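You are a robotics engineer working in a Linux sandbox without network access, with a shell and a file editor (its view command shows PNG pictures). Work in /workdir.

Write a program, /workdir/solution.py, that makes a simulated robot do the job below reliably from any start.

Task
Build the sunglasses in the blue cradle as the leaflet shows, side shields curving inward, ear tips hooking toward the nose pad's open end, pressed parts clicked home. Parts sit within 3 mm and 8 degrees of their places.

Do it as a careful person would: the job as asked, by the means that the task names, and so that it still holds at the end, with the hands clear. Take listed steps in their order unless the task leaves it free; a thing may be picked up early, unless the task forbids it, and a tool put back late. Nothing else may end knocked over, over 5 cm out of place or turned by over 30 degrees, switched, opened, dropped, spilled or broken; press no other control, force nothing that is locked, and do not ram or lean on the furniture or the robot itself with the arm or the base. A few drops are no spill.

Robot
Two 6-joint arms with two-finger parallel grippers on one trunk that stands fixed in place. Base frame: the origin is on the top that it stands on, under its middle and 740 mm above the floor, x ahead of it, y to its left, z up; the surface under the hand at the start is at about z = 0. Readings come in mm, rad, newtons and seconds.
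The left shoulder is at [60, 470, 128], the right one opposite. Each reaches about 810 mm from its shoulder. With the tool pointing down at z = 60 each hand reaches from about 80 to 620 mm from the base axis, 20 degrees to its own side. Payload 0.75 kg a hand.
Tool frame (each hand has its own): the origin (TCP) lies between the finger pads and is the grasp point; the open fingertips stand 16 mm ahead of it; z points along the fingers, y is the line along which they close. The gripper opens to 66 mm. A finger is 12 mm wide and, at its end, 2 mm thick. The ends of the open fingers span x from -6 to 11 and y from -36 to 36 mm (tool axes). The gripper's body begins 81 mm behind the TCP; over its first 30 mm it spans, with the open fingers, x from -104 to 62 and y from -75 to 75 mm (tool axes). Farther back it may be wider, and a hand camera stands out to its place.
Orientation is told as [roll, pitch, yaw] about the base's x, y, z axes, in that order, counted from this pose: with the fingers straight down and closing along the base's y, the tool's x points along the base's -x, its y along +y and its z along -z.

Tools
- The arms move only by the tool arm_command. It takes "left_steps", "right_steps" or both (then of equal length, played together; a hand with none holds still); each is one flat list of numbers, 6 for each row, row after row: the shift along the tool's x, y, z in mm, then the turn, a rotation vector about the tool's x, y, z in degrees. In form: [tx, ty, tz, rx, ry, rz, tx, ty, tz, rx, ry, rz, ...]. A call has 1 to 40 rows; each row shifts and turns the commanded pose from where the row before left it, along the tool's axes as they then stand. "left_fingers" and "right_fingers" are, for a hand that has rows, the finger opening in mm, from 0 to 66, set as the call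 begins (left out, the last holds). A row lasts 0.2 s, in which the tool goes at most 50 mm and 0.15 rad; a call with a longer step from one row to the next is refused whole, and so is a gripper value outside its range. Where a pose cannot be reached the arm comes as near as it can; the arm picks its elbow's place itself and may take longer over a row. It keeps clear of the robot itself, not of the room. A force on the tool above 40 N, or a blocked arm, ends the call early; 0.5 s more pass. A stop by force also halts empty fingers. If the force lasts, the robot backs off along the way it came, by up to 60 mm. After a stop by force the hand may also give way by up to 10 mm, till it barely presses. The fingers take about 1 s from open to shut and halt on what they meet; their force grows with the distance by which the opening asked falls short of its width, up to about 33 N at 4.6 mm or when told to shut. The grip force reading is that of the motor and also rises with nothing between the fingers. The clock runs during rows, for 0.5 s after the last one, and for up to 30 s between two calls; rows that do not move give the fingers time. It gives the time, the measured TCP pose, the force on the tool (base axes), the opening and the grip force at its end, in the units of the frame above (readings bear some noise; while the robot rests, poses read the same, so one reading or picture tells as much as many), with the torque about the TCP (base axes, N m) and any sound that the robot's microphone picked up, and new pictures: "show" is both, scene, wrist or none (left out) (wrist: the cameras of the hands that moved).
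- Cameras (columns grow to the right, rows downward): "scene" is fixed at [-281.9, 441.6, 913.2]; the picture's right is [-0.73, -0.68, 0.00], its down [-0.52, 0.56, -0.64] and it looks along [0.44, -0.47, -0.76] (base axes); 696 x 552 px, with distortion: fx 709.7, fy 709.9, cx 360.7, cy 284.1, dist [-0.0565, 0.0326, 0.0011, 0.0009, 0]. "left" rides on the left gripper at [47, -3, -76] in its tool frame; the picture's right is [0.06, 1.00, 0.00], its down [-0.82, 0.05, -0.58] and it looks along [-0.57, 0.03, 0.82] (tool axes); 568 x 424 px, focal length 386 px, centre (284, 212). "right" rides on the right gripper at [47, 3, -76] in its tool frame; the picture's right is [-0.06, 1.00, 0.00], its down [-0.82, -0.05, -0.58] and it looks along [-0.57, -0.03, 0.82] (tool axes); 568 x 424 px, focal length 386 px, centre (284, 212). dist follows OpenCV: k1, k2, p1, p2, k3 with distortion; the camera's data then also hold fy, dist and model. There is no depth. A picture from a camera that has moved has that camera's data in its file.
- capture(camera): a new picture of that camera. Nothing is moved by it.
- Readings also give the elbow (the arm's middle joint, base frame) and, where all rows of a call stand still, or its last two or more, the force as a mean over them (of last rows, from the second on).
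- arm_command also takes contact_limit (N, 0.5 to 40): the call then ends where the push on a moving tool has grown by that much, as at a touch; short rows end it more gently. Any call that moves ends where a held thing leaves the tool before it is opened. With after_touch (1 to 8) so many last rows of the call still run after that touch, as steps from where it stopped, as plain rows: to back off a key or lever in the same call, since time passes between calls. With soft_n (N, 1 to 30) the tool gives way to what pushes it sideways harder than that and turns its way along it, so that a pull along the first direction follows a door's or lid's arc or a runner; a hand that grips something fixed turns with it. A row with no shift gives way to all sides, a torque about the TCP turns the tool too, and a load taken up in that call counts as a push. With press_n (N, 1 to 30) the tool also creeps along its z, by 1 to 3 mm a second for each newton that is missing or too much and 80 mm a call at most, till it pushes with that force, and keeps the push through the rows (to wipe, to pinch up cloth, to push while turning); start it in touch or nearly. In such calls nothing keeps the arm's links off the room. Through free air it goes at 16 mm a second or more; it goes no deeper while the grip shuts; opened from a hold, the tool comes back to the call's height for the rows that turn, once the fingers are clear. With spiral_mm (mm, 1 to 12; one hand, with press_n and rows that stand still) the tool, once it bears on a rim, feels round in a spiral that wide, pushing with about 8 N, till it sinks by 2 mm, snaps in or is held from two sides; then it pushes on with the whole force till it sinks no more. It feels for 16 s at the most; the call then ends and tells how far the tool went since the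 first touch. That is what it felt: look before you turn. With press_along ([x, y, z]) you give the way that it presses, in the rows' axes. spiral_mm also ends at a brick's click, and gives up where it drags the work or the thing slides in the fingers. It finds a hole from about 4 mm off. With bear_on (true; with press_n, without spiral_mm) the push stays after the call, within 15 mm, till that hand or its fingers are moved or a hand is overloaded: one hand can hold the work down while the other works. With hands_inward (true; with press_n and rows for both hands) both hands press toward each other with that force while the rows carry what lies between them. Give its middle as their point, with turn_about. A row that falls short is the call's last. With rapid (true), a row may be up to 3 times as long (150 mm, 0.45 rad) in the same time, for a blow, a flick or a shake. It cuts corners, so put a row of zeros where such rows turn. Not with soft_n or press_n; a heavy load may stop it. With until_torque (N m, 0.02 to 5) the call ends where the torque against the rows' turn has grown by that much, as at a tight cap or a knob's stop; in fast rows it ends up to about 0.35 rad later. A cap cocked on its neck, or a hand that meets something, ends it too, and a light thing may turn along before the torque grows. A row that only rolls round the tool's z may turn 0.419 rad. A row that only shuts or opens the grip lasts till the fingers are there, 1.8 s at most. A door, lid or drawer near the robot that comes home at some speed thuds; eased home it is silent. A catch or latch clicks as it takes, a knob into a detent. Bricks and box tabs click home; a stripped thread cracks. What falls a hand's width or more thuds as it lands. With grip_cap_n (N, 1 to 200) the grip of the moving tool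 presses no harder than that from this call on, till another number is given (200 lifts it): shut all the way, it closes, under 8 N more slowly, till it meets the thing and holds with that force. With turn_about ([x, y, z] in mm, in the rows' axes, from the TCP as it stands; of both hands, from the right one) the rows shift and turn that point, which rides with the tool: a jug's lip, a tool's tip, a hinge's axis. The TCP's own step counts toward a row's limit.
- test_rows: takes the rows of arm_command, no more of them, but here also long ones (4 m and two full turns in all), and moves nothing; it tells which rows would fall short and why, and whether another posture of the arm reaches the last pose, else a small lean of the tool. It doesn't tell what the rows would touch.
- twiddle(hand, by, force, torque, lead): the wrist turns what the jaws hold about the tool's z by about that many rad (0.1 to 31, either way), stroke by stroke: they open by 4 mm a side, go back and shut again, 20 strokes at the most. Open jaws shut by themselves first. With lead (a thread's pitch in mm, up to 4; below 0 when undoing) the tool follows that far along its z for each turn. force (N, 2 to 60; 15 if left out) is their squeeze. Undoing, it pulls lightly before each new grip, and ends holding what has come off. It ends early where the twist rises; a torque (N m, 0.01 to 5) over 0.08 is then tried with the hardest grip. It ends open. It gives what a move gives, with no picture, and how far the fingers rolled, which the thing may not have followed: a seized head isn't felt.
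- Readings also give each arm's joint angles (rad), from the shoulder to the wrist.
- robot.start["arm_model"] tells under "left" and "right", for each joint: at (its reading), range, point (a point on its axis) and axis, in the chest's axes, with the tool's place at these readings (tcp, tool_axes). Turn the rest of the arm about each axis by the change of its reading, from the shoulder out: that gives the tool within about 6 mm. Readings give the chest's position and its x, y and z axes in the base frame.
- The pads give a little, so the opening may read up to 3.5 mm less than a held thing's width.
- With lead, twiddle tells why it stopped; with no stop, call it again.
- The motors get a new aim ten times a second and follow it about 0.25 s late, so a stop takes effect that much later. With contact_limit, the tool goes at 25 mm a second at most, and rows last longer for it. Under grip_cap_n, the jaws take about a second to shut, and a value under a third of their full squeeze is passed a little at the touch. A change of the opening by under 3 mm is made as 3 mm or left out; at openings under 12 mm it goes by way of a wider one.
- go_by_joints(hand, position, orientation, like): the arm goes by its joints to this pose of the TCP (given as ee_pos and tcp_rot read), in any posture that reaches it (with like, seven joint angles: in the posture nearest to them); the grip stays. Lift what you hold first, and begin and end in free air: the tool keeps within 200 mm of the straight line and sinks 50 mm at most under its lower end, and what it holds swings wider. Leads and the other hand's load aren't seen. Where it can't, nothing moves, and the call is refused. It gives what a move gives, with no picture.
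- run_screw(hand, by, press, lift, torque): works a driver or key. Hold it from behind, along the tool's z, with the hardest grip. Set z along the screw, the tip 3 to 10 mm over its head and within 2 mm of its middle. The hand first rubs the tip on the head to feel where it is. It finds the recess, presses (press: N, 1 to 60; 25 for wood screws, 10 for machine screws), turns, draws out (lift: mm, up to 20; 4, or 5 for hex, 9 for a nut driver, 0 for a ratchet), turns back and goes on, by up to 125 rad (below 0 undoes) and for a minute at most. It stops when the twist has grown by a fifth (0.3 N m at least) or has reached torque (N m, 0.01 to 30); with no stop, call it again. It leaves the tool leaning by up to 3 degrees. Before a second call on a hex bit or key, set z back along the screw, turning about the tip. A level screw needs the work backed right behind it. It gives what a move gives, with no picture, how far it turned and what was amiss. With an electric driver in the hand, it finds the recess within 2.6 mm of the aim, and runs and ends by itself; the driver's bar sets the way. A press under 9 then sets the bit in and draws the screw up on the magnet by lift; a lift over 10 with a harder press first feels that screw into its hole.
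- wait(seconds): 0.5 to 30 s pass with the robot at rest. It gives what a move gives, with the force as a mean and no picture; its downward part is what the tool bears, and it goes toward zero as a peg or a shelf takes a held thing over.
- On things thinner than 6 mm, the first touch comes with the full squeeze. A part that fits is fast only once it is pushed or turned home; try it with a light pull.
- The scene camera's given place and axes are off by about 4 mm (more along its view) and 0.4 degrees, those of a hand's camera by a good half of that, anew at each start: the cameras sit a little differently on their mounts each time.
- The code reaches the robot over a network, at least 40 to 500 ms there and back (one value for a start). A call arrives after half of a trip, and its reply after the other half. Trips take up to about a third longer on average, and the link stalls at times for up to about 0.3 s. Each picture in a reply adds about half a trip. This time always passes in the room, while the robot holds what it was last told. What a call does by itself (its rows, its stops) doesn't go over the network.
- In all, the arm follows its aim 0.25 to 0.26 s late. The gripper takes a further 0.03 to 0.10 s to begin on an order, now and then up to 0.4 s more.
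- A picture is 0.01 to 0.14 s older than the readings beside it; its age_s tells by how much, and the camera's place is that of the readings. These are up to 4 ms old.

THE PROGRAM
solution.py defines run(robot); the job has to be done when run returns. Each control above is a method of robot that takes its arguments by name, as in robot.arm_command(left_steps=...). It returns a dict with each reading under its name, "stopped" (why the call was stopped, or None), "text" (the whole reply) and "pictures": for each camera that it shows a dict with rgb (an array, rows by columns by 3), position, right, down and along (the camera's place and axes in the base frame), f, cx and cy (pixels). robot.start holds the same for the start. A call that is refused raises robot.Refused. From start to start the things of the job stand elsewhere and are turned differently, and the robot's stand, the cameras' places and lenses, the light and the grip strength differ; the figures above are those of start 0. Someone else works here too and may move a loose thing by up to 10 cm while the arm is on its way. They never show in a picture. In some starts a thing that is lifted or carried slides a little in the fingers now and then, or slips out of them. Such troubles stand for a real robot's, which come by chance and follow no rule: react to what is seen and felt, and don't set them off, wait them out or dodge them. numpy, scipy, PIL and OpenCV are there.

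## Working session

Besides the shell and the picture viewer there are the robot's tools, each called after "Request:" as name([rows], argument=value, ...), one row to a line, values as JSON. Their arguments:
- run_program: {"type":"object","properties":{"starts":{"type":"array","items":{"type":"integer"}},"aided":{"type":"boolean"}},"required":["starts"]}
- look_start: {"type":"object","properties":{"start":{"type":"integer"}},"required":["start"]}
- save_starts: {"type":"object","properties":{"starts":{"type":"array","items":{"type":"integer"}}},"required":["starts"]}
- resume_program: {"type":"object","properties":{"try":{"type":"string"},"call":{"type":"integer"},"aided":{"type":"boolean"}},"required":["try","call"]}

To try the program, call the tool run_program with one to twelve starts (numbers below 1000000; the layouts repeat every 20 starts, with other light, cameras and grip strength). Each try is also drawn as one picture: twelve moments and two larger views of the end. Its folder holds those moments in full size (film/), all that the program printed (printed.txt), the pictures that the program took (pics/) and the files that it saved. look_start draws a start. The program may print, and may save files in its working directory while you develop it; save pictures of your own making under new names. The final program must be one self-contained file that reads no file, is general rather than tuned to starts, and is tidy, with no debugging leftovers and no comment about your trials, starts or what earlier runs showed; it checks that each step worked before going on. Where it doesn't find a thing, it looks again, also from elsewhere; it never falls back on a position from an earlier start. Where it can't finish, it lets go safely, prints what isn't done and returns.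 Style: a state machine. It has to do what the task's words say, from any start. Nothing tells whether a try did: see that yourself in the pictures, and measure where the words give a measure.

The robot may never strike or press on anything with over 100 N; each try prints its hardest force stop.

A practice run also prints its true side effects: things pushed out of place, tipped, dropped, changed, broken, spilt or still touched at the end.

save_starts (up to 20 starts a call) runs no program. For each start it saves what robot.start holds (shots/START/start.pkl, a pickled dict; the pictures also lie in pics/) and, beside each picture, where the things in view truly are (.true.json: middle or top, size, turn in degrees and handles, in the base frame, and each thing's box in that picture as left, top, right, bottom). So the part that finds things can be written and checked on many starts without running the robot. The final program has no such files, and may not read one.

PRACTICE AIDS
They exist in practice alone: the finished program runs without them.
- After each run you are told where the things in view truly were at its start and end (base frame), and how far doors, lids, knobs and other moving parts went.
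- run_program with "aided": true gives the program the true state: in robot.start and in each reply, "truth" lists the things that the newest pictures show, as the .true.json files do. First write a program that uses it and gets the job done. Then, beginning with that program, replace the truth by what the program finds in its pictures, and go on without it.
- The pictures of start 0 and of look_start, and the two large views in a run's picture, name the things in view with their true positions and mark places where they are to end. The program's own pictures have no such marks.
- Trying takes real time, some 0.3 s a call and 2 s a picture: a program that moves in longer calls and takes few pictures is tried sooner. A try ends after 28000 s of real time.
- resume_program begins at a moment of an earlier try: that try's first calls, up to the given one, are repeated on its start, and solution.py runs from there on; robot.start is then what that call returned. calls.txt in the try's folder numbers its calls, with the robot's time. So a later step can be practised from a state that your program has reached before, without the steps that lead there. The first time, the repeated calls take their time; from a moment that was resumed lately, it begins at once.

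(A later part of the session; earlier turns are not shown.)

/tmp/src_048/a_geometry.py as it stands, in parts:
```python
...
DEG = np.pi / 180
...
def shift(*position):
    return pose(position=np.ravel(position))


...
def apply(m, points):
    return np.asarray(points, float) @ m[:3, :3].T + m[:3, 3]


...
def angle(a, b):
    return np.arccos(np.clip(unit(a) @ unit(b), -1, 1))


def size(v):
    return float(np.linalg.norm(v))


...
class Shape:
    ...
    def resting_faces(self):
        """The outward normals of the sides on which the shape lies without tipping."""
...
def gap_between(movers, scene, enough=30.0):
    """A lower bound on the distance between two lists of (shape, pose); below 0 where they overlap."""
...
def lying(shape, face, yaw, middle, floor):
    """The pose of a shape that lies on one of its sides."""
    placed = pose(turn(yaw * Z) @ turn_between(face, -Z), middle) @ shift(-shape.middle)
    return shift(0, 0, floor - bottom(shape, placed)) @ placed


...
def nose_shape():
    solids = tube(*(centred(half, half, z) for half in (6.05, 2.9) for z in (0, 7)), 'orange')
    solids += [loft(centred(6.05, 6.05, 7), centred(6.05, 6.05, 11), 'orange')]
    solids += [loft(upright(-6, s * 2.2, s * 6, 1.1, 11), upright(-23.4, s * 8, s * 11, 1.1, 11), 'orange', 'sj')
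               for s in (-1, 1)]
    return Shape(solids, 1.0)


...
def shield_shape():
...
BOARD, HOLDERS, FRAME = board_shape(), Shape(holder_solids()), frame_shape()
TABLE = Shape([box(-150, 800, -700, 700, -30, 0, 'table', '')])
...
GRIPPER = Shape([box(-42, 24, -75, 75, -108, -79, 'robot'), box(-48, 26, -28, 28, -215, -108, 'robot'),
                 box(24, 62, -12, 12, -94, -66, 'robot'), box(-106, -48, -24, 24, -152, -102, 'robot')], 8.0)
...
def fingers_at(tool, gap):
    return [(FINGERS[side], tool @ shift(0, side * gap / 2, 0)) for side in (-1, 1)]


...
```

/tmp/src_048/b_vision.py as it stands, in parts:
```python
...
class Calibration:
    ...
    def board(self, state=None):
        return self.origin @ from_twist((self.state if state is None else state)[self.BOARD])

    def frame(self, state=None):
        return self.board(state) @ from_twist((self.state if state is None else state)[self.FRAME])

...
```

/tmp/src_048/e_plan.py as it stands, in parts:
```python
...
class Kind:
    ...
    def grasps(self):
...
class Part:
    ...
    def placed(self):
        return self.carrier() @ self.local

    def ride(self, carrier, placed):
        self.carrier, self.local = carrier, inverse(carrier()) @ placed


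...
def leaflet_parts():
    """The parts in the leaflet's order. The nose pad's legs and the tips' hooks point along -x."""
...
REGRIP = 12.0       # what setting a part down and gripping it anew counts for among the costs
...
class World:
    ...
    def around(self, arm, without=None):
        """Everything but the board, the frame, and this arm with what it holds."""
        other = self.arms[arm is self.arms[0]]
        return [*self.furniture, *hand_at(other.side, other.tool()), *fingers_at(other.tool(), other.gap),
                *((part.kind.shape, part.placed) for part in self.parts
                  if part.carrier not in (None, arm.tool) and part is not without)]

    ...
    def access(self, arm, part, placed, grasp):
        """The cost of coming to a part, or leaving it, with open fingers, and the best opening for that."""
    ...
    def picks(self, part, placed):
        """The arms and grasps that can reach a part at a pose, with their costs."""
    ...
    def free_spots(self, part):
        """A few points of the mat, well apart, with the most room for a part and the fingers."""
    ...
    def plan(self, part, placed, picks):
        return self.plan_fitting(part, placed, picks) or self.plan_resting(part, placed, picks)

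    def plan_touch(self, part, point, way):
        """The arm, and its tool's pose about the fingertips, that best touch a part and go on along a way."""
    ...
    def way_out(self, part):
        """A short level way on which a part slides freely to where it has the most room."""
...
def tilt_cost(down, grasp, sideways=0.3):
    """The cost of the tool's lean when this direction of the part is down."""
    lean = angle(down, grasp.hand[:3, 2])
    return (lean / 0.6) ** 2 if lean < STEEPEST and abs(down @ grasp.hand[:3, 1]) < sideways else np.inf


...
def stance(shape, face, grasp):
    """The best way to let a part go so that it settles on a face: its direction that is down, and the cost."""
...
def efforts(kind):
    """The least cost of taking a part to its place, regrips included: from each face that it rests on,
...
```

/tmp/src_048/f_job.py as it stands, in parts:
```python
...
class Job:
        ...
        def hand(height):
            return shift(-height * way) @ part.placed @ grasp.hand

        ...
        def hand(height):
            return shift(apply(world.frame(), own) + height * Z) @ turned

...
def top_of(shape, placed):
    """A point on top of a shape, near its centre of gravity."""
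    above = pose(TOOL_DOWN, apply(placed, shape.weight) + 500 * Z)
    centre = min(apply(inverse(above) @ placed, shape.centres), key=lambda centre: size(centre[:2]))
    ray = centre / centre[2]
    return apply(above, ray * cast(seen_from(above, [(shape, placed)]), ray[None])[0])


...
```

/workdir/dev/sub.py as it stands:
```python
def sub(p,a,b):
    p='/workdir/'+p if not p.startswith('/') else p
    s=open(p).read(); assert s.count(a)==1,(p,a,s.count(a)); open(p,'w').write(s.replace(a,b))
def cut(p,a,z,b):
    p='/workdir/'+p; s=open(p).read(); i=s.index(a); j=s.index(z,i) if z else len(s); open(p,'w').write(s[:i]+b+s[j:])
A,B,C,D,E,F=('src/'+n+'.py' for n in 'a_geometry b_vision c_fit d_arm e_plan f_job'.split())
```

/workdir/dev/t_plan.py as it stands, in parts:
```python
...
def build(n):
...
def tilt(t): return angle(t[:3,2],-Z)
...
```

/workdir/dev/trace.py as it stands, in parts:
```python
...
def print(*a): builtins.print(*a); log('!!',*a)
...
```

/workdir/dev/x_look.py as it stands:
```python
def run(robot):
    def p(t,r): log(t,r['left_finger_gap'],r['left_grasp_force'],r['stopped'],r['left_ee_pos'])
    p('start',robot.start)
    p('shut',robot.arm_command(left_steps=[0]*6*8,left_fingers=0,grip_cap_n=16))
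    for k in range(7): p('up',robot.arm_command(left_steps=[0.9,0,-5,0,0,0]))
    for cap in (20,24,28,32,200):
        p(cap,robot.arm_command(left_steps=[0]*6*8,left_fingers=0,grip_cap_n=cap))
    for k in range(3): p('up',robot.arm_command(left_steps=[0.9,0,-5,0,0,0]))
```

```bash
cd /workdir; cat src/a_geometry.py; cat dev/plans.sh; cat dev/t_plan*.py | head -80
```

```text
"""Builds the sunglasses in the blue cradle.

Every thing is a small set of convex solids. The hand cameras track the edges of these
solids, which calibrates the arms and locates board, frame and parts. A state machine
then takes each part of the leaflet through find, pick, carry, fit and check.
Lengths are in mm and angles in rad; poses are 4 x 4 matrices.
"""
import contextlib
import functools
import itertools
from dataclasses import dataclass

import cv2
import numpy as np
from scipy.spatial import ConvexHull

X, Y, Z = np.eye(3)
IDENTITY = np.eye(4)
DEG = np.pi / 180


# ---------------------------------------------------------------- poses

def pose(rotation=None, position=(0, 0, 0)):
    m = np.eye(4)
    m[:3, 3] = position
    if rotation is not None:
        m[:3, :3] = rotation
    return m


def shift(*position):
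    return pose(position=np.ravel(position))


def turn(vector):
    return cv2.Rodrigues(np.asarray(vector, float))[0]


def turn_vector(rotation):
    return cv2.Rodrigues(np.ascontiguousarray(rotation))[0].ravel()


def turn_between(a, b):
    """The smallest rotation that takes direction a to direction b."""
    axis = np.cross(a, b)
    if np.linalg.norm(axis) < 1e-6:
        axis = np.cross(a, X if abs(a[0]) < 0.9 else Y)
    return turn(unit(axis) * angle(a, b))


def inverse(m):
    return pose(m[:3, :3].T, -m[:3, :3].T @ m[:3, 3])


def apply(m, points):
    return np.asarray(points, float) @ m[:3, :3].T + m[:3, 3]


def from_twist(v):
    return pose(turn(v[3:]), v[:3])


def to_twist(m):
    return np.r_[m[:3, 3], turn_vector(m[:3, :3])]


def turned_about(point, vector):
    return shift(point) @ pose(turn(vector)) @ shift(-np.asarray(point, float))


def blend(a, b, share):
    return a @ from_twist(share * to_twist(inverse(a) @ b))


def unit(v):
    return np.asarray(v, float) / np.linalg.norm(v)


def angle(a, b):
    return np.arccos(np.clip(unit(a) @ unit(b), -1, 1))


def size(v):
    return float(np.linalg.norm(v))


def beyond(v, slack):
    """The part of a vector that is longer than a slack."""
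    return v * (1 - slack / max(size(v), slack))


# ---------------------------------------------------------------- shapes

COLOURS = dict(
    white=(225, 222, 220), cradle=(60, 85, 125), mat=(170, 170, 172), wood=(175, 125, 75),
    table=(160, 105, 62), black=(30, 30, 32), robot=(48, 48, 52), red=(205, 55, 55),
    blue=(45, 85, 175), green=(60, 160, 80), yellow=(190, 160, 35), orange=(230, 112, 38),
    brown=(75, 48, 30), rim=(215, 180, 135))
MATERIALS = list(COLOURS)
PALETTE = np.array(list(COLOURS.values()), float)


def rectangle(x0, x1, y0, y1, z):
    return np.array([[x0, y0, z], [x1, y0, z], [x1, y1, z], [x0, y1, z]], float)


def centred(half_x, half_y, z, x=0, y=0):
    return rectangle(x - half_x, x + half_x, y - half_y, y + half_y, z)


def upright(x, y0, y1, z0, z1):
    return np.array([[x, y0, z0], [x, y1, z0], [x, y1, z1], [x, y0, z1]], float)


def loft(first, second, material, edges='fsj'):
    """A convex solid between two outlines; edges names those that show: of the first
    outline, of the second, and those that join the two."""
    return np.vstack([first, second]), material, edges


def box(x0, x1, y0, y1, z0, z1, material, edges='fsj'):
    return loft(rectangle(x0, x1, y0, y1, z0), rectangle(x0, x1, y0, y1, z1), material, edges)


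def tube(outer0, outer1, inner0, inner1, material):
    def wall(outer, inner, k):
        return np.array([outer[k], outer[k - 1], inner[k - 1], inner[k]])
    return [loft(wall(outer0, inner0, k), wall(outer1, inner1, k), material) for k in range(4)]


def ring(y, profile, material, count=28):
    r, z = np.array(profile, float).T
    cuts = [np.c_[r * np.cos(a), y + r * np.sin(a), z] for a in np.linspace(0, 2 * np.pi, count + 1)]
    return [loft(a, b, material, 'j') for a, b in zip(cuts, cuts[1:])]


def disc(x, y, radius, z0, z1, material, edges='fs', count=40):
    a = np.arange(count) * 2 * np.pi / count
    rims = [np.c_[x + radius * np.cos(a), y + radius * np.sin(a), np.full(count, z)] for z in (z0, z1)]
    return loft(*rims, material, edges)


def faces(points):
    """The planes of a convex hull, as rows of outward normal and offset."""
    return np.unique(ConvexHull(points).equations.round(5), axis=0)


def distinct(directions):
    """The three axes, and those of the directions that differ from all before them."""
    kept = np.eye(3)
    for direction in directions:
        if np.abs(kept @ direction).max() < np.cos(0.15):
            kept = np.vstack([kept, direction])
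    return kept


class Shape:
    """Convex solids, with their face planes and with samples along their visible edges."""

    def __init__(self, solids, spacing=1.5, is_round=False):
        self.solids, self.corners, self.is_round = solids, [corners for corners, _, _ in solids], is_round
        self.materials = [MATERIALS.index(material) for _, material, _ in solids]
        self.material, self.vertices = solids[0][1], np.vstack(self.corners)
        self.centres = np.array([c.mean(0) for c in self.corners])
        self.radii = np.array([np.linalg.norm(c - c.mean(0), axis=1).max() for c in self.corners])
        self.planes = [faces(c) for c in self.corners]
        self.starts = np.cumsum([0] + [len(c) for c in self.corners[:-1]])
        self.middle = (self.vertices.min(0) + self.vertices.max(0)) / 2
        self.radius = np.linalg.norm(self.vertices - self.middle, axis=1).max()
        samples = [np.zeros((0, 6))]
        for corners, _, edges in solids:
            n = len(corners) // 2
            pairs = dict(f=[(k, (k + 1) % n) for k in range(n)],
                         s=[(n + k, n + (k + 1) % n) for k in range(n)],
                         j=[(k, n + k) for k in range(n)])
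            for i, j in itertools.chain(*(pairs[kind] for kind in edges)):
                run = corners[j] - corners[i]
                if size(run) > 0.8:
                    count = int(np.clip(round(size(run) / spacing), 1, 120))
                    shares = (np.arange(count)[:, None] + 0.5) / count
                    samples.append(np.c_[corners[i] + shares * run, np.tile(unit(run), (count, 1))])
        self.points, self.tangents = np.hsplit(np.vstack(samples), 2)

    def weight(self):
        """The centre of gravity."""
        return np.average(self.centres, axis=0, weights=[ConvexHull(c).volume for c in self.corners])

    def resting_faces(self):
        """The outward normals of the sides on which the shape lies without tipping."""
        planes, stable = faces(self.vertices), []
        heights = -(planes[:, :3] @ self.weight + planes[:, 3])
        for height, normal in sorted(zip(heights, planes[:, :3]), key=lambda side: side[0]):
            slant = np.sqrt(np.maximum(1 - (planes[:, :3] @ normal) ** 2, 0))
            others = slant > 0.03
            inside = -(planes[others, :3] @ (self.weight + height * normal) + planes[others, 3]) / slant[others]
            if inside.min() > 0.15 * height and all(angle(normal, known) > 0.2 for known in stable):
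                stable.append(normal)
        return stable

    def falls_back(self, face, down):
        """Whether the shape, let go with this direction down, surely settles on that face."""
        tipped = turn_vector(turn_between(face, down))
        tipped *= 1 + 10 * DEG / max(size(tipped), 1e-6)
        heights = [((self.vertices - self.weight) @ turn(share * tipped) @ face).max() for share in (0, 0.5, 0.9, 1)]
        return bool((np.diff(heights) >= 0).all())

    def axes(self):
        """The directions of its faces."""
        return distinct(np.vstack(self.planes)[:, :3])

    def runs(self):
        """The directions of the edges that join the outlines of its first solids."""
        return distinct([unit(run) for c in self.corners[:2] for run in c[len(c) // 2:] - c[:len(c) // 2]])

    def squashed(self, middle, axis, share):
        """The shape with only this share of its width along an axis."""
        return Shape([(c - (1 - share) * np.outer((c - middle) @ axis, axis), *rest) for c, *rest in self.solids], 1.0)

    def spans(self, placed, axes):
        """Where each solid begins and ends along each axis."""
        along = apply(placed, self.vertices) @ axes.T
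        return np.minimum.reduceat(along, self.starts), np.maximum.reduceat(along, self.starts)


def gap_between(movers, scene, enough=30.0):
    """A lower bound on the distance between two lists of (shape, pose); below 0 where they overlap."""
    for (first, here), (second, there) in itertools.product(movers, scene):
        if size(apply(here, first.middle) - apply(there, second.middle)) - first.radius - second.radius < enough:
            crossed = np.cross((first.runs @ here[:3, :3].T)[:, None], there[:3, :3].T).reshape(-1, 3)
            axes = np.vstack([first.axes @ here[:3, :3].T, second.axes @ there[:3, :3].T,
                              crossed / np.maximum(np.linalg.norm(crossed, axis=1, keepdims=True), 1e-3)])
            (low, high), (other_low, other_high) = first.spans(here, axes), second.spans(there, axes)
            enough = min(enough, np.maximum(low[:, None] - other_high, other_low - high[:, None]).max(2).min())
    return enough


def bottom(shape, placed):
    return apply(placed, shape.vertices)[:, 2].min()


def lying(shape, face, yaw, middle, floor):
    """The pose of a shape that lies on one of its sides."""
    placed = pose(turn(yaw * Z) @ turn_between(face, -Z), middle) @ shift(-shape.middle)
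    return shift(0, 0, floor - bottom(shape, placed)) @ placed


# The board's and the frame's origin is on the table, under the middle of the frame.
BOARD_TOP = 9.0
BOARD_X, BOARD_Y = (-120, 80), (-250, 250)
RIM_Y, SOCKET_X, SOCKET_Y, STUD_X = 34.0, 4.0, 66.0, 7.5
HOLDER_X, HOLDER_Y, PEG_Y, PEDESTAL_X, PEDESTAL_Y = 35.0, 135.0, 205.0, -75.0, 130.0


def holder_solids():
    """What stands on the board's mat: the cradle and the holders of the parts."""
    solids = [box(-37.3, 37.3, -82.3, 82.3, BOARD_TOP, 17, 'cradle'),
              box(-108, -64.2, -17, 17, BOARD_TOP, 14.3, 'wood'),
              box(-80, -76, -2, 2, 14.3, 19.5, 'wood', '')]
    for s in (-1, 1):
        solids += [box(u * 27.2, u * 35, s * 22, s * 46, 17, 21, 'cradle', '') for u in (-1, 1)]
        solids += [box(-8, 16, s * 72.7, s * 80, 17, 21, 'cradle', ''),
                   disc(PEDESTAL_X, s * PEDESTAL_Y, 13, BOARD_TOP, 21, 'mat', '', 12),
                   loft(*(centred(11.8, 11.8, z, HOLDER_X, s * PEG_Y) for z in (BOARD_TOP, 14.7)), 'wood'),
                   loft(*(centred(2.8, 1.3, z, HOLDER_X, s * PEG_Y) for z in (14.7, 25)), 'wood', '')]
        solids += tube(*(centred(a, b, z, HOLDER_X, s * HOLDER_Y)
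                         for a, b in ((15, 11), (7.7, 4.1)) for z in (BOARD_TOP, 33)), 'wood')
    return solids


def board_shape():
    return Shape([box(*BOARD_X, *BOARD_Y, 0, 7.9, 'wood', ''), box(*BOARD_X, *BOARD_Y, 7.9, 8, 'rim', 's'),
                  box(-115, 75, -245, 245, 8, BOARD_TOP, 'mat', ''), *holder_solids()], 2.5)


def frame_shape():
    solids = [box(2, 13, -12, 12, 17, 23.3, 'white'),
              loft(centred(2.4, 2.4, 23.3, STUD_X), centred(2.4, 2.4, 27.2, STUD_X), 'white'),
              loft(centred(2.4, 2.4, 27.2, STUD_X), centred(1.8, 1.8, 29.7, STUD_X), 'white', 's')]
    for s in (-1, 1):
        def cut(a, b, z):
            return centred(a, b, z, SOCKET_X, s * 66.15)
        solids += ring(s * RIM_Y, [(18.75, 17), (21.45, 17), (21.45, 20.3), (18.75, 20.3)], 'white')
        solids += ring(s * RIM_Y, [(21.45, 17), (26.5, 17), (26.5, 23.5), (22.8, 23.5), (21.45, 21.2)], 'white')
        solids += tube(cut(9.05, 5.7, 17), cut(9.05, 5.7, 28.2), cut(4.2, 2.25, 17), cut(4.2, 2.25, 28.2), 'white')
        solids += tube(cut(9.05, 5.7, 28.2), cut(9.05, 5.7, 30), cut(4.2, 2.25, 28.2), cut(5.2, 3.2, 30), 'white')
        solids += [box(-4, 12, s * 56, s * 61, 17, 21, 'white', '')]
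    return Shape(solids, 2.0)


# A part's origin is the middle of its lower end, and its axes are those of its place.
def lens_shape():
    return Shape([disc(0, 0, 21, 0, 4, 'brown')], is_round=True)


def nose_shape():
    solids = tube(*(centred(half, half, z) for half in (6.05, 2.9) for z in (0, 7)), 'orange')
    solids += [loft(centred(6.05, 6.05, 7), centred(6.05, 6.05, 11), 'orange')]
    solids += [loft(upright(-6, s * 2.2, s * 6, 1.1, 11), upright(-23.4, s * 8, s * 11, 1.1, 11), 'orange', 'sj')
               for s in (-1, 1)]
    return Shape(solids, 1.0)


def temple_shape(colour):
    return Shape([loft(centred(4, 2, 0), centred(4, 2, 10), colour),
                  loft(centred(5.8, 2.25, 10), centred(5.8, 2.25, 76.5), colour),
                  loft(centred(5.8, 2.25, 76.5), centred(4.1, 1.65, 85.5), colour, 'sj'),
                  loft(centred(3.05, 1.4, 85.5), centred(3.05, 1.4, 100), colour, 'j'),
                  loft(centred(3.05, 1.4, 100), centred(2.4, 1.0, 101), colour, 's')])


def shield_shape():
    solids = tube(*(centred(a, b, z) for a, b in ((9.25, 5.55), (6.9, 3.35)) for z in (0, 22)), 'black')
    for s in (-1, 1):
        root, bend, end = (upright(s * 9.25, -1.45, 1.45, 0, 21.9), upright(s * 17, 2, 4.9, 0, 18.85),
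                           upright(s * 24.5, 9.5, 12.3, 0, 8.8))
        solids += [loft(root, bend, 'black', 'j'), loft(bend, end, 'black', 'sj')]
    return Shape(solids)


def tip_shape(colour):
    cuts = [centred(6.45, 4.5, 0), centred(6.45, 4.5, 15), rectangle(-6.7, 4.7, -3.9, 3.9, 26),
            rectangle(-12.5, -1.8, -3.3, 3.3, 37), rectangle(-23, -15.3, -2.7, 2.7, 48)]
    return Shape([loft(a, b, colour) for a, b in zip(cuts, cuts[1:])])


FINGERTIP = np.array([3.4, 0, 15.7])        # middle of the line between the tips, tool frame


def finger_shape(side):
    def cut(back, thickness):
        return rectangle(-1.55 - 0.355 * back, 8.4 + 0.21 * back, side * (0.098 * back - 0.1),
                         side * thickness, FINGERTIP[2] - back)
    a = np.arange(8) * np.pi / 4
    bulge = [np.c_[21 + 10 * np.cos(a), np.full(8, side * y), 10 * np.sin(a) - 53] for y in (6.5, 27)]
    return Shape([loft(cut(0, 1.55), cut(35, 15.7), 'robot', 'fj'), loft(cut(35, 15.7), cut(55, 26), 'robot', ''),
                  loft(cut(55, 26), cut(76, 28), 'robot', ''), loft(*bulge, 'robot', ''),
                  box(-18, 24, side * 7, side * 28, -82, -58, 'robot', '')], 1.0)


BOARD, HOLDERS, FRAME = board_shape(), Shape(holder_solids()), frame_shape()
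TABLE = Shape([box(-150, 800, -700, 700, -30, 0, 'table', '')])
LEAFLET = Shape([loft(centred(96, 210, 0), centred(1, 210, 265, x=38), 'white')], 6.0)
STANDS = Shape([disc(0, 0, 54, 0, 62, 'robot', '', 12), disc(0, 0, 29, 62, 700, 'robot', '', 12),
                *(disc(60, y, radius, 0, top, 'robot', '', 16)
                  for y in (-470, 470) for radius, top in ((114, 18), (76, 170)))])
FINGERS = {side: finger_shape(side) for side in (-1, 1)}
GRIPPER = Shape([box(-42, 24, -75, 75, -108, -79, 'robot'), box(-48, 26, -28, 28, -215, -108, 'robot'),
                 box(24, 62, -12, 12, -94, -66, 'robot'), box(-106, -48, -24, 24, -152, -102, 'robot')], 8.0)
WALL = Shape([box(-150, 800, 0, 30, 0, 700, 'mat', '')])
LINK = Shape([box(-28, 28, -28, 28, -300, 20, 'robot', '')])


def fingers_at(tool, gap):
    return [(FINGERS[side], tool @ shift(0, side * gap / 2, 0)) for side in (-1, 1)]


# ---------------------------------------------------------------- arm geometry

UPPER_ARM, FOREARM, HAND_LENGTH = np.array([59.55, 0, 300]), 300.0, 199.7
JOINT_LOW = np.array([-2.9, -1.0, 0.33, -2.9, 0.25, -2.9])
JOINT_HIGH = np.array([2.9, 1.17, 2.9, 2.9, 2.15, 2.9])
JOINT_FRICTION = np.array([0.0015, 0.008, 0.005, 0.002, 0.003, 0.001])    # rad that a joint trails
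JOINT_STIFFNESS = 1000 * np.array([340, 340, 340, 100, 100, 100])       # N mm / rad
TOOL_DOWN = np.diag([-1.0, 1.0, -1.0])


def tool_rotation(yaw, pitch=0.0):
    return turn(yaw * Z) @ turn(pitch * Y) @ TOOL_DOWN


def forward(side, q):
    """Tool pose from joint angles; side is 1 for the left arm and -1 for the right."""
    upper = turn(q[0] * Z) @ turn(q[1] * Y)
    fore = upper @ turn(q[2] * Y)
    tool = fore @ turn(q[3] * Z) @ turn(q[4] * Y) @ turn(q[5] * Z)
    return pose(tool, shoulder(side) + upper @ UPPER_ARM + FOREARM * fore[:, 2] + HAND_LENGTH * tool[:, 2])


def backward(side, tool):
    """Joint angles for a tool pose; beyond its reach the arm comes out straight."""
    wrist = tool[:3, 3] - HAND_LENGTH * tool[:3, 2] - shoulder(side)
    upper, lean = size(UPPER_ARM), np.arctan2(UPPER_ARM[0], UPPER_ARM[2])
    bend = np.arccos(np.clip((wrist @ wrist - upper ** 2 - FOREARM ** 2) / (2 * upper * FOREARM), -1, 1))
    waist = np.arctan2(wrist[1], wrist[0])
    lift = (np.arctan2(size(wrist[:2]), wrist[2]) - lean
            - np.arctan2(FOREARM * np.sin(bend), upper + FOREARM * np.cos(bend)))
    m = (turn(waist * Z) @ turn((lift + bend + lean) * Y)).T @ tool[:3, :3]
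    return np.array([waist, lift, bend + lean, np.arctan2(m[1, 2], m[0, 2]),
                     np.arccos(np.clip(m[2, 2], -1, 1)), np.arctan2(m[2, 1], -m[2, 0])])


def to_spare(joints):
    """How far the joints are from their nearest limit."""
    return np.minimum(joints - JOINT_LOW, JOINT_HIGH - joints).min()


def hand_at(side, tool):
    """The gripper's body and the forearm."""
    q = backward(side, tool)
    wrist = pose(turn(q[0] * Z) @ turn((q[1] + q[2]) * Y), apply(tool, -HAND_LENGTH * Z))
    return [(GRIPPER, tool), (LINK, wrist)]


def elbow(side, q):
    return shoulder(side) + turn(q[0] * Z) @ turn(q[1] * Y) @ UPPER_ARM


def shoulder(side):
    return np.array([60.0, 470.0 * side, 128.0])


def camera_mount(side):
    along = unit([-0.5742, 0.0343 * side, 0.818])
    down = unit(np.cross(along, [0.06 * side, 1, 0]))
    return pose(np.c_[np.cross(down, along), down, along], (47.15, -2.75 * side, -76.35))


MOUNTS = {side: camera_mount(side) for side in (-1, 1)}


def looking_at(target, distance, yaw, pitch):
    """The tool pose from which a hand camera has a point in the middle of its picture."""
    mount = MOUNTS[1] @ shift(0, 0, distance)
    return pose(tool_rotation(yaw, pitch), target) @ shift(-mount[:3, 3] * (1, 0, 1))
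(timeout 550 python3 dev/t_plan.py "$1[::2]" > /tmp/a.txt &  timeout 550 python3 dev/t_plan.py "$1[1::2]" > /tmp/b.txt; wait); cat /tmp/a.txt /tmp/b.txt | sort -n | sed -E 's/[lr]lens:. x42 t0>0 c[34] \| //g; s/ \| (yellow|green):. y9 t0>0 c[34]//g; s/ \| (red|blue):. x12 t1?0>1?0 c[34]//g'
import os; os.environ['OMP_NUM_THREADS']=os.environ['OPENBLAS_NUM_THREADS']='1'
exec(open('/workdir/dev/lib.py').read())
class R:
    def test_rows(s,**k): return dict(text='')
    def __init__(s,n): s.start=pickle.load(open(f'/workdir/shots/{n}/start.pkl','rb'))
def build(n):
    pics,truth=load(n); W=World(R(n)); y0=np.mean([t['centre'][1] for t in truth if 'lens' in t['name']]); W.calibration.origin=shift(195,y0,0); W.board_found=True
    for a in W.arms: a.reading=pose(tool_rotation(0),(260,400*a.side,230))
    lf=[t for t in truth if 'leaflet' in t['name']][0]; W.leaflet=pose(turn((lf["yaw"]+90)*DEG*Z),(*lf["centre"][:2],0)); W.edges={1:y0+606,-1:620}
    for p in W.parts:
        if p.store is not None: p.carrier,p.local=W.board,p.store
    L=pickle.load(open('/workdir/data/loose.pkl','rb'))[n]
    sh=sorted([m for k,m in L if k=='shield'],key=lambda m:-m[1,3])
    for p,m in zip([p for p in W.parts if 'shield' in p.name],sh): p.carrier,p.local=W.board,m
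    p=W.parts[2]; p.carrier,p.local=W.board,[m for k,m in L if k=='nose'][0]
    return W
def tilt(t): return angle(t[:3,2],-Z)
def show(W,p,pl,dt):
    a,b=p.placed@pl.grasp.hand,pl.target@pl.grasp.hand
    return f"{p.name}:{pl.arm.name[0]} {'xyz'[np.abs(pl.grasp.pinch.axis).argmax()]}{pl.grasp.pinch.width:.0f} t{tilt(a)/DEG:.0f}>{tilt(b)/DEG:.0f} c{pl.cost:.0f}"+(f" [{dt:.0f}s]" if dt>1.5 else '')+('' if pl.symmetry is not None else f" REST tilt {angle(pl.target[:3,2],Z)/DEG:.0f}")+(' SYM' if pl.symmetry is not None and pl.symmetry is not p.kind.symmetries[0] else '')
if __name__=='__main__':
  for n in eval(sys.argv[1]):
    W=build(n); out=[]
    for p in W.parts:
        for k in range(4):
            t0=time.time(); pl=W.plan(p,p.placed,W.picks(p,p.placed))
            if not pl: out.append(p.name+':NONE'); break
            out.append(show(W,p,pl,time.time()-t0))
            if pl.symmetry is not None: break
            p.ride(W.board,pl.settled)
        p.carrier,p.local=W.frame,p.place
    print(n,' | '.join(out).replace('left ','l').replace('right ','r').replace(' temple','').replace(' ear tip','').replace(' pad',''),flush=True)
```

```bash
cd /workdir; cat > dev/t_rand.py <<'EOF'
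exec(open('/workdir/dev/t_plan.py').read().split("if __name__")[0])
def scatter(W,p,rng,weights):
    sh=p.kind.shape; p.carrier=None
    for _ in range(500):
        b=W.board()[:3,3]; xy=np.array([rng.uniform(55,300),b[1]+rng.uniform(-275,275)])
        w=np.array(weights[:len(sh.resting_faces)],float); face=sh.resting_faces[rng.choice(len(w),p=w/w.sum())]
        loc=xy-b[:2]; onb=-112<loc[0]<72 and abs(loc[1])<242
        m=lying(sh,face,rng.uniform(0,6.283),(*xy,0),9 if onb else 0)
        if gap_between([(sh,shift(0,0,0.5)@m)],[(HOLDERS if onb else BOARD,W.board()),(FRAME,W.frame())]+[s for s in W.around(W.arms[0]) if s[0] is not TABLE],5)>3 and size(xy)>105:
            p.ride(W.board,m); return
for n in eval(sys.argv[1]):
    W=build(n%20); rng=np.random.default_rng(n); out=[]
    loose=[p for p in W.parts if p.store is None]
    for p in loose: p.carrier=None
    for p in loose: scatter(W,p,rng,[1]*12)
    for p in W.parts:
        if p.store is None:
            mid=apply(p.placed,p.kind.shape.middle); s=f"{p.name}@{mid[0]:.0f},{mid[1]-W.board()[1,3]:.0f},{mid[2]:.0f} tilt{angle(p.placed[:3,2],Z)/DEG:.0f}"
            for k in range(5):
                t0=time.time(); pl=W.plan(p,p.placed,W.picks(p,p.placed))
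                if not pl: s+=' NONE'; break
                s+=' R' if pl.symmetry is None else ' ok'
                if pl.symmetry is not None: break
                p.ride(W.board,pl.settled)
            out.append(s)
        p.carrier,p.local=W.frame,p.place
    print(n,' | '.join(out),flush=True)
EOF
(timeout 560 python3 dev/t_rand.py "range(0,200,2)" > /tmp/a.txt & timeout 560 python3 dev/t_rand.py "range(1,200,2)" > /tmp/b.txt; wait); cat /tmp/a.txt /tmp/b.txt | wc -l; cat /tmp/a.txt /tmp/b.txt | tr '|' '\n' | grep "NONE\|R R R"; python3 - <<'EOF'
exec(open('/workdir/dev/lib.py').read())
for s in (shield_shape(),nose_shape()): print(np.round(s.resting_faces,2))
EOF
```

```text
39
 left shield@266,23,16 tilt117 NONE 
20 nose pad@155,-236,14 tilt180 NONE 
26 nose pad@175,-146,14 tilt180 NONE 
 right shield@255,-235,20 tilt180 R R R ok
15 nose pad@225,174,17 tilt90 NONE 
39 nose pad@197,160,14 tilt180 NONE 
[[-0.   -1.   -0.  ]
 [ 0.    0.89  0.46]
 [ 0.    0.   -1.  ]
 [ 0.   -0.    1.  ]]
[[ 0.    0.    1.  ]
 [-0.06  0.   -1.  ]
 [ 0.17 -0.99  0.  ]
 [ 0.17  0.99 -0.  ]
 [ 1.   -0.   -0.  ]
 [-1.   -0.   -0.  ]]
```

```bash
cd /workdir; grep -h NONE /tmp/a.txt /tmp/b.txt | cut -d' ' -f1 | tr '\n' ' '; PYTHONPATH=dev python3 - <<'EOF'
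from sub import *
sub('/workdir/dev/t_rand.py', "if not pl: s+=' NONE'; break", """if not pl:
                    s+=f' NONE[{time.time()-t0:.0f}s]'; way=W.way_out(p)
                    try: W.plan_touch(p,top_of(p.kind.shape,p.placed),way)
                    except Trouble: s+=' NOTOUCH'; break
                    p.ride(W.board,shift(way)@p.placed); p.troubles+=2; continue""")
sub('/workdir/dev/t_rand.py', "for k in range(5):", "for k in range(7):")
EOF
L=$(grep -h NONE /tmp/a.txt /tmp/b.txt | cut -d' ' -f1 | tr '\n' ','); (timeout 560 python3 dev/t_rand.py "[$L][::2]" > /tmp/c.txt & timeout 560 python3 dev/t_rand.py "[$L][1::2]" > /tmp/d.txt; wait); cat /tmp/c.txt /tmp/d.txt
```

```text
0 20 26 15 39 0 nose pad@188,239,24 tilt90 R R ok | left shield@266,23,16 tilt117 NONE[4s] R R ok | right shield@174,214,20 tilt180 R R ok
26 nose pad@175,-146,14 tilt180 NONE[21s] NONE[24s] NONE[49s] NONE[83s] NONE[46s] NONE[85s] NONE[48s] | left shield@291,11,9 tilt90 R ok | right shield@190,192,16 tilt117 R R ok
39 nose pad@197,160,14 tilt180 NONE[5s] NONE[40s] R R ok | left shield@245,168,20 tilt180 R R ok | right shield@114,171,18 tilt90 R ok
```

```bash
cd /workdir; cat > /tmp/dbg.py <<'EOF'
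src=open('/workdir/dev/t_rand.py').read().split("for n in eval")[0]; exec(src)
n=int(sys.argv[1]); W=build(n%20); rng=np.random.default_rng(n)
loose=[p for p in W.parts if p.store is None]
for p in loose: p.carrier=None
for p in loose: scatter(W,p,rng,[1]*12)
for p in W.parts[:2]: p.carrier,p.local=W.frame,p.place
p=W.parts[2]
for q in loose: print(q.name, apply(q.placed,q.kind.shape.middle).round(), q.placed[:3,0].round(2), q.placed[:3,2].round(2))
least,onward=efforts(p.kind); print(least)
picks=W.picks(p,p.placed); print(len(picks))
ok=[(a,g,c) for a,g,c in picks if W.access(a,p,p.placed,g)[1]]
print(len(ok))
for a,g,c in sorted(ok,key=lambda e:e[2]+onward[e[1]])[:12]: print(a.name,g.pinch.middle,g.pinch.axis,round(c,1),round(onward[g],1),'tilt',round(tilt(p.placed@g.hand)/DEG))
print([(round(r),s.round()) for r,s in W.free_spots(p)])
EOF
timeout 500 python3 /tmp/dbg.py 26 & timeout 500 python3 /tmp/dbg.py 20 > /tmp/o2; wait; cat /tmp/o2
```

```text
nose pad [ 175. -126.   14.] [ 0.23  0.97 -0.  ] [-0. -0. -1.]
left shield [291.  31.   9.] [-0.05  1.    0.  ] [1.   0.05 0.  ]
right shield [190. 212.  16.] [ 0.82 -0.57  0.  ] [ 0.5   0.73 -0.46]
[18.94  0.01 20.23 20.23 17.32  3.47]
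108
5
right (0, 0, 6.5) [0. 1. 0.] 2.1 31.7 tilt 30
right (3, 0, 6.5) [0. 1. 0.] 2.7 31.7 tilt 30
right (-19.5, 0, 6.5) [0. 1. 0.] 4.1 31.3 tilt 20
left (0, 0, 6.5) [0. 1. 0.] 3.9 31.7 tilt 30
left (3, 0, 6.5) [0. 1. 0.] 4.5 31.7 tilt 30
[(45, array([  99., -190.,    9.])), (45, array([ 99., -50.,   9.])), (45, array([99., 90.,  9.])), (45, array([ 99., 210.,   9.])), (45, array([ 169., -150.,    9.])), (37, array([169., 140.,   9.]))]
nose pad [ 155. -266.   14.] [-1.    0.09 -0.  ] [ 0. -0. -1.]
left shield [ 254. -302.    7.] [0.85 0.53 0.  ] [-0.47  0.75 -0.46]
right shield [119.  34.  20.] [-0.29 -0.96  0.  ] [0. 0. 1.]
[18.94  0.01 20.23 20.23 17.32  3.47]
97
45
right (0, 0, 6.5) [0. 1. 0.] 0.5 30.9 tilt 0
right (0, 0, 6.5) [0. 1. 0.] 0.7 30.9 tilt 0
right (0, 0, 6.5) [0. 1. 0.] 0.7 31.0 tilt 10
right (0, 0, 6.5) [0. 1. 0.] 0.8 31.0 tilt 10
right (0, 0, 6.5) [0. 1. 0.] 0.9 31.0 tilt 10
right (3, 0, 6.5) [0. 1. 0.] 1.1 30.9 tilt 0
right (0, 0, 6.5) [0. 1. 0.] 1.2 30.9 tilt 0
right (3, 0, 6.5) [0. 1. 0.] 1.3 30.9 tilt 0
right (3, 0, 6.5) [0. 1. 0.] 1.3 31.0 tilt 10
right (0, 0, 6.5) [0. 1. 0.] 1.4 30.9 tilt 0
right (3, 0, 6.5) [0. 1. 0.] 1.4 31.0 tilt 10
right (0, 0, 6.5) [0. 1. 0.] 1.4 31.0 tilt 10
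[(45, array([  99., -240.,    9.])), (45, array([  99., -100.,    9.])), (45, array([ 99., 160.,   9.])), (45, array([ 169., -200.,    9.])), (45, array([169., 140.,   9.])), (23, array([ 249., -200.,    9.]))]
```

```bash
cd /workdir; cat > /tmp/eff.py <<'EOF'
exec(open('/workdir/dev/lib.py').read())
def over_floor(shape,down,grasp):
    lowest=(shape.vertices@down).max()
    pts=np.vstack([apply(m,s.vertices) for s,m in fingers_at(grasp.hand,grasp.pinch.width)])
    body=apply(grasp.hand,GRIPPER.vertices)
    return min(lowest-(pts@down).max(), lowest-(body@down).max()-5)
for p in leaflet_parts():
    if p.name not in ('left lens','nose pad','red temple','left shield','yellow ear tip'): continue
    kind=p.kind; sides, grasps = kind.shape.resting_faces, kind.grasps
    print(p.name,len(grasps),np.round(sides,2).tolist()); print('  old',efforts(kind)[0].round(1))
    lift = np.array([[grasp.cost + tilt_cost(face, grasp, 0.7)+(0 if over_floor(kind.shape,face,grasp)>0.7 else np.inf) for grasp in grasps] for face in sides])
    rest = np.array([[stance(kind.shape, face, grasp)[1] for grasp in grasps] for face in sides])
    rest = rest+np.array([[0 if over_floor(kind.shape,stance(kind.shape, face, grasp)[0],grasp)>0.7 else np.inf for grasp in grasps] for face in sides])
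    onward = np.array([min(tilt_cost(-symmetry[2, :3], grasp) for symmetry in kind.symmetries) if grasp.pinch.firm else np.inf for grasp in grasps])
    for _ in range(4):
        effort = (lift + onward).min(1)
        onward = np.minimum(onward, REGRIP + (rest + effort[:, None]).min(0))
    print('  new',effort.round(1))
    for i,f in enumerate(sides):
        k=np.argmin(lift[i]+onward); g=grasps[k]; print('    ',f.round(2),g.pinch.middle,g.pinch.axis.round(1),'tilt',round(angle(f,g.hand[:3,2])/DEG),'floor %.1f'%over_floor(kind.shape,f,g),'-> face',np.argmin(rest[:,k]+effort) if onward[k]>REGRIP else 'place')
EOF
python3 /tmp/eff.py
```

```text
left lens 576 [[0.0, 0.0, -1.0], [-0.0, 0.0, 1.0]]
  old [0. 0.]
  new [0. 0.]
     [ 0.  0. -1.] (0, 0, 2) [1. 0. 0.] tilt 0 floor 2.0 -> face place
     [-0.  0.  1.] (0, 0, 2) [1. 0. 0.] tilt 0 floor 2.0 -> face place
nose pad 452 [[0.0, 0.0, 1.0], [-0.06, 0.0, -1.0], [0.17, -0.99, 0.0], [0.17, 0.99, -0.0], [1.0, -0.0, -0.0], [-1.0, -0.0, -0.0]]
  old [18.9  0.  20.2 20.2 17.3  3.5]
  new [35.2  0.  20.2 20.2 17.3  3.5]
     [0. 0. 1.] (-19.5, 0, 6.5) [0. 1. 0.] tilt 30 floor 1.2 -> face 4
     [-0.06  0.   -1.  ] (0, 0, 6.5) [0. 1. 0.] tilt 4 floor 4.1 -> face place
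     [ 0.17 -0.99  0.  ] (0, 0, 5.5) [0. 0. 1.] tilt 40 floor 1.5 -> face 5
     [ 0.17  0.99 -0.  ] (0, 0, 5.5) [0. 0. 1.] tilt 40 floor 1.5 -> face 5
     [ 1. -0. -0.] (-19.5, 0, 6.5) [0. 1. 0.] tilt 40 floor 20.5 -> face 1
     [-1. -0. -0.] (0, 0, 6.5) [0. 1. 0.] tilt 50 floor 18.0 -> face place
red temple 648 [[0.0, -1.0, 0.0], [-0.0, 1.0, -0.0], [-1.0, -0.0, 0.0], [1.0, 0.0, 0.0]]
  old [3.5 3.5 4.5 4.5]
  new [6.3 6.3 5.9 5.9]
     [ 0. -1.  0.] (0, 0, 42) [1. 0. 0.] tilt 40 floor 1.4 -> face place
     [-0.  1. -0.] (0, 0, 42) [1. 0. 0.] tilt 40 floor 1.3 -> face place
     [-1. -0.  0.] (0, 0, 42) [0. 1. 0.] tilt 50 floor 2.0 -> face place
     [1. 0. 0.] (0, 0, 42) [0. 1. 0.] tilt 40 floor 2.6 -> face place
left shield 448 [[-0.0, -1.0, -0.0], [0.0, 0.89, 0.46], [0.0, 0.0, -1.0], [0.0, -0.0, 1.0]]
  old [16.1 18.6  0.  32.1]
  new [16.1 21.3  0.  32.1]
     [-0. -1. -0.] (0, 10.9, 4.4) [1. 0. 0.] tilt 40 floor 9.4 -> face 2
     [0.   0.89 0.46] (0, -3.5, 11) [1. 0. 0.] tilt 47 floor 9.4 -> face 2
     [ 0.  0. -1.] (0, 0, 15) [0. 1. 0.] tilt 0 floor 10.0 -> face place
     [ 0. -0.  1.] (0, 10.9, 4.4) [1. 0. 0.] tilt 40 floor 10.6 -> face 0
yellow ear tip 308 [[-0.0, -1.0, 0.05], [-0.0, 1.0, 0.05], [0.99, -0.0, 0.16], [-0.95, -0.0, -0.33], [-0.0, -0.0, -1.0]]
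  old [4.7 4.7 4.2 2.2 0. ]
  new [5.4 5.4 4.2 2.2 0. ]
     [-0.   -1.    0.05] (0, 0, 8) [1. 0. 0.] tilt 43 floor 0.8 -> face place
     [-0.    1.    0.05] (0, 0, 8) [1. 0. 0.] tilt 43 floor 0.7 -> face place
     [ 0.99 -0.    0.16] (0, 0, 10) [0. 1. 0.] tilt 49 floor 1.4 -> face place
     [-0.95 -0.   -0.33] (0, 0, 10) [0. 1. 0.] tilt 31 floor 4.2 -> face place
     [-0. -0. -1.] (0, 0, 10) [0. 1. 0.] tilt 0 floor 7.0 -> face place
```

```bash
cd /workdir; sh dev/plans.sh "list(range(20))" > /tmp/plans_before.txt; cat /tmp/plans_before.txt | cut -c1-260
```

```text
0 nose:l y12 t2>0 c4 | lshield:l y11 t20>20 c6 | rshield:r y11 t10>10 c6 | yellow:l y9 t10>10 c5 | green:r y9 t10>10 c4
1 nose:l y12 t4>0 c4 | lshield:l y11 t20>20 c7 | rshield:r y11 t0>0 c7 | yellow:l y9 t10>10 c5 | green:r y9 t10>10 c4
2 llens:l x42 t0>0 c2 | rlens:r y42 t0>0 c4 | nose:r y12 t1>0 c4 | lshield:l y11 t20>20 c5 | rshield:r x18 t47>46 c14 [4s] REST tilt 24 | rshield:r y11 t20>20 c7 | yellow:l y9 t10>10 c4 | green:r y9 t10>10 c5
3 nose:l y12 t18>10 c5 | lshield:l y11 t20>20 c5 | rshield:r y11 t0>0 c9 | yellow:l y9 t10>10 c5 | green:r y9 t10>10 c4
4 nose:r y12 t2>0 c4 | lshield:l y11 t1>0 c7 | rshield:r y11 t20>20 c5 | yellow:l y9 t10>10 c5 | green:r y9 t10>10 c4
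5 nose:r y22 t11>14 c8 [6s] REST tilt 4 | nose:r y12 t4>0 c3 | lshield:l y11 t20>20 c5 | rshield:r y11 t20>20 c5 | yellow:l y9 t10>10 c5 | green:r y9 t10>10 c4
6 nose:l y12 t23>10 c5 | lshield:l x49 t40>38 c9 [5s] REST tilt 12 | lshield:l y11 t0>0 c6 | rshield:r x49 t0>0 c21 [3s] REST tilt 90 | rshield:r x49 t20>46 c9 [4s] REST tilt 24 | rshield:r y11 t20>20 c7 | yellow:l y9 t10>10 c4 | green:r y9 t10>10 c5
7 llens:l x42 t0>0 c2 | rlens:r y42 t0>0 c4 | nose:l y12 t14>10 c4 | lshield:l y11 t20>20 c5 | rshield:r y11 t20>20 c6 | yellow:l y9 t10>10 c4 | green:r y9 t10>10 c5
8 nose:l z11 t39>48 c14 [6s] REST tilt 90 | nose:l y12 t50>40 c9 | lshield:l y11 t20>20 c6 | rshield:l y11 t30>18 c6 [7s] REST tilt 12 | rshield:r y11 t20>20 c8 | yellow:l y9 t10>10 c5 | green:r y9 t10>10 c4
9 nose:l y12 t8>10 c5 | lshield:r x49 t21>46 c14 [7s] REST tilt 24 | lshield:r y11 t10>10 c7 | rshield:r y11 t22>20 c6 | yellow:l y9 t10>10 c5 | green:r y9 t10>10 c4
10 nose:l y12 t1>0 c4 | lshield:l y11 t10>10 c6 | rshield:r x49 t30>30 c11 [11s] REST tilt 0 | rshield:r y11 t0>0 c6 | yellow:l y9 t10>10 c5 | green:r y9 t10>10 c4
11 nose:l y12 t13>10 c6 | lshield:l y11 t20>20 c6 | rshield:r y11 t20>20 c6 | yellow:l y9 t10>10 c5 | green:r y9 t10>10 c4
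12 nose:l y12 t18>20 c6 | lshield:l y11 t20>20 c5 | rshield:r y11 t9>10 c5 | yellow:l y9 t10>10 c5 | green:r y9 t10>10 c4
13 nose:l y12 t4>0 c4 | lshield:l y11 t20>20 c5 | rshield:r y11 t1>0 c7 | yellow:l y9 t10>10 c5 | green:r y9 t10>10 c4
14 nose:r y12 t28>30 c7 | lshield:l y11 t20>20 c5 | rshield:r y11 t20>20 c5 | yellow:l y9 t10>10 c5 | green:r y9 t10>10 c4
15 nose:r y12 t8>10 c5 | lshield:l y11 t20>20 c5 | rshield:r y11 t15>20 c5 | yellow:l y9 t10>10 c5 | green:r y9 t10>10 c4
16 nose:r y12 t4>0 c5 | lshield:r x49 t20>46 c10 [7s] REST tilt 24 | lshield:l y11 t10>10 c8 | rshield:r y11 t20>20 c5 | yellow:l y9 t10>10 c5 | green:r y9 t10>10 c4
17 nose:l y12 t38>40 c11 | lshield:l x49 t20>46 c9 [4s] REST tilt 24 | lshield:l y11 t20>20 c5 | rshield:l y11 t1>0 c7 | yellow:l y9 t10>10 c4 | green:r y9 t10>10 c5
18 nose:l y12 t32>10 c6 | lshield:l y11 t8>10 c6 | rshield:r y11 t7>10 c6 | yellow:l y9 t10>10 c4 | green:r y9 t10>10 c5
19 llens:l x42 t0>0 c2 | rlens:r y42 t0>0 c4 | nose:l y22 t1>22 c7 [2s] REST tilt 8 | nose:l y12 t4>0 c3 | lshield:l x49 t20>46 c10 [3s] REST tilt 24 | lshield:l y11 t20>20 c5 | rshield:r y11 t30>30 c9 | yellow:l y9 t10>10 c4 | green:r y9 t10>10 c5
```

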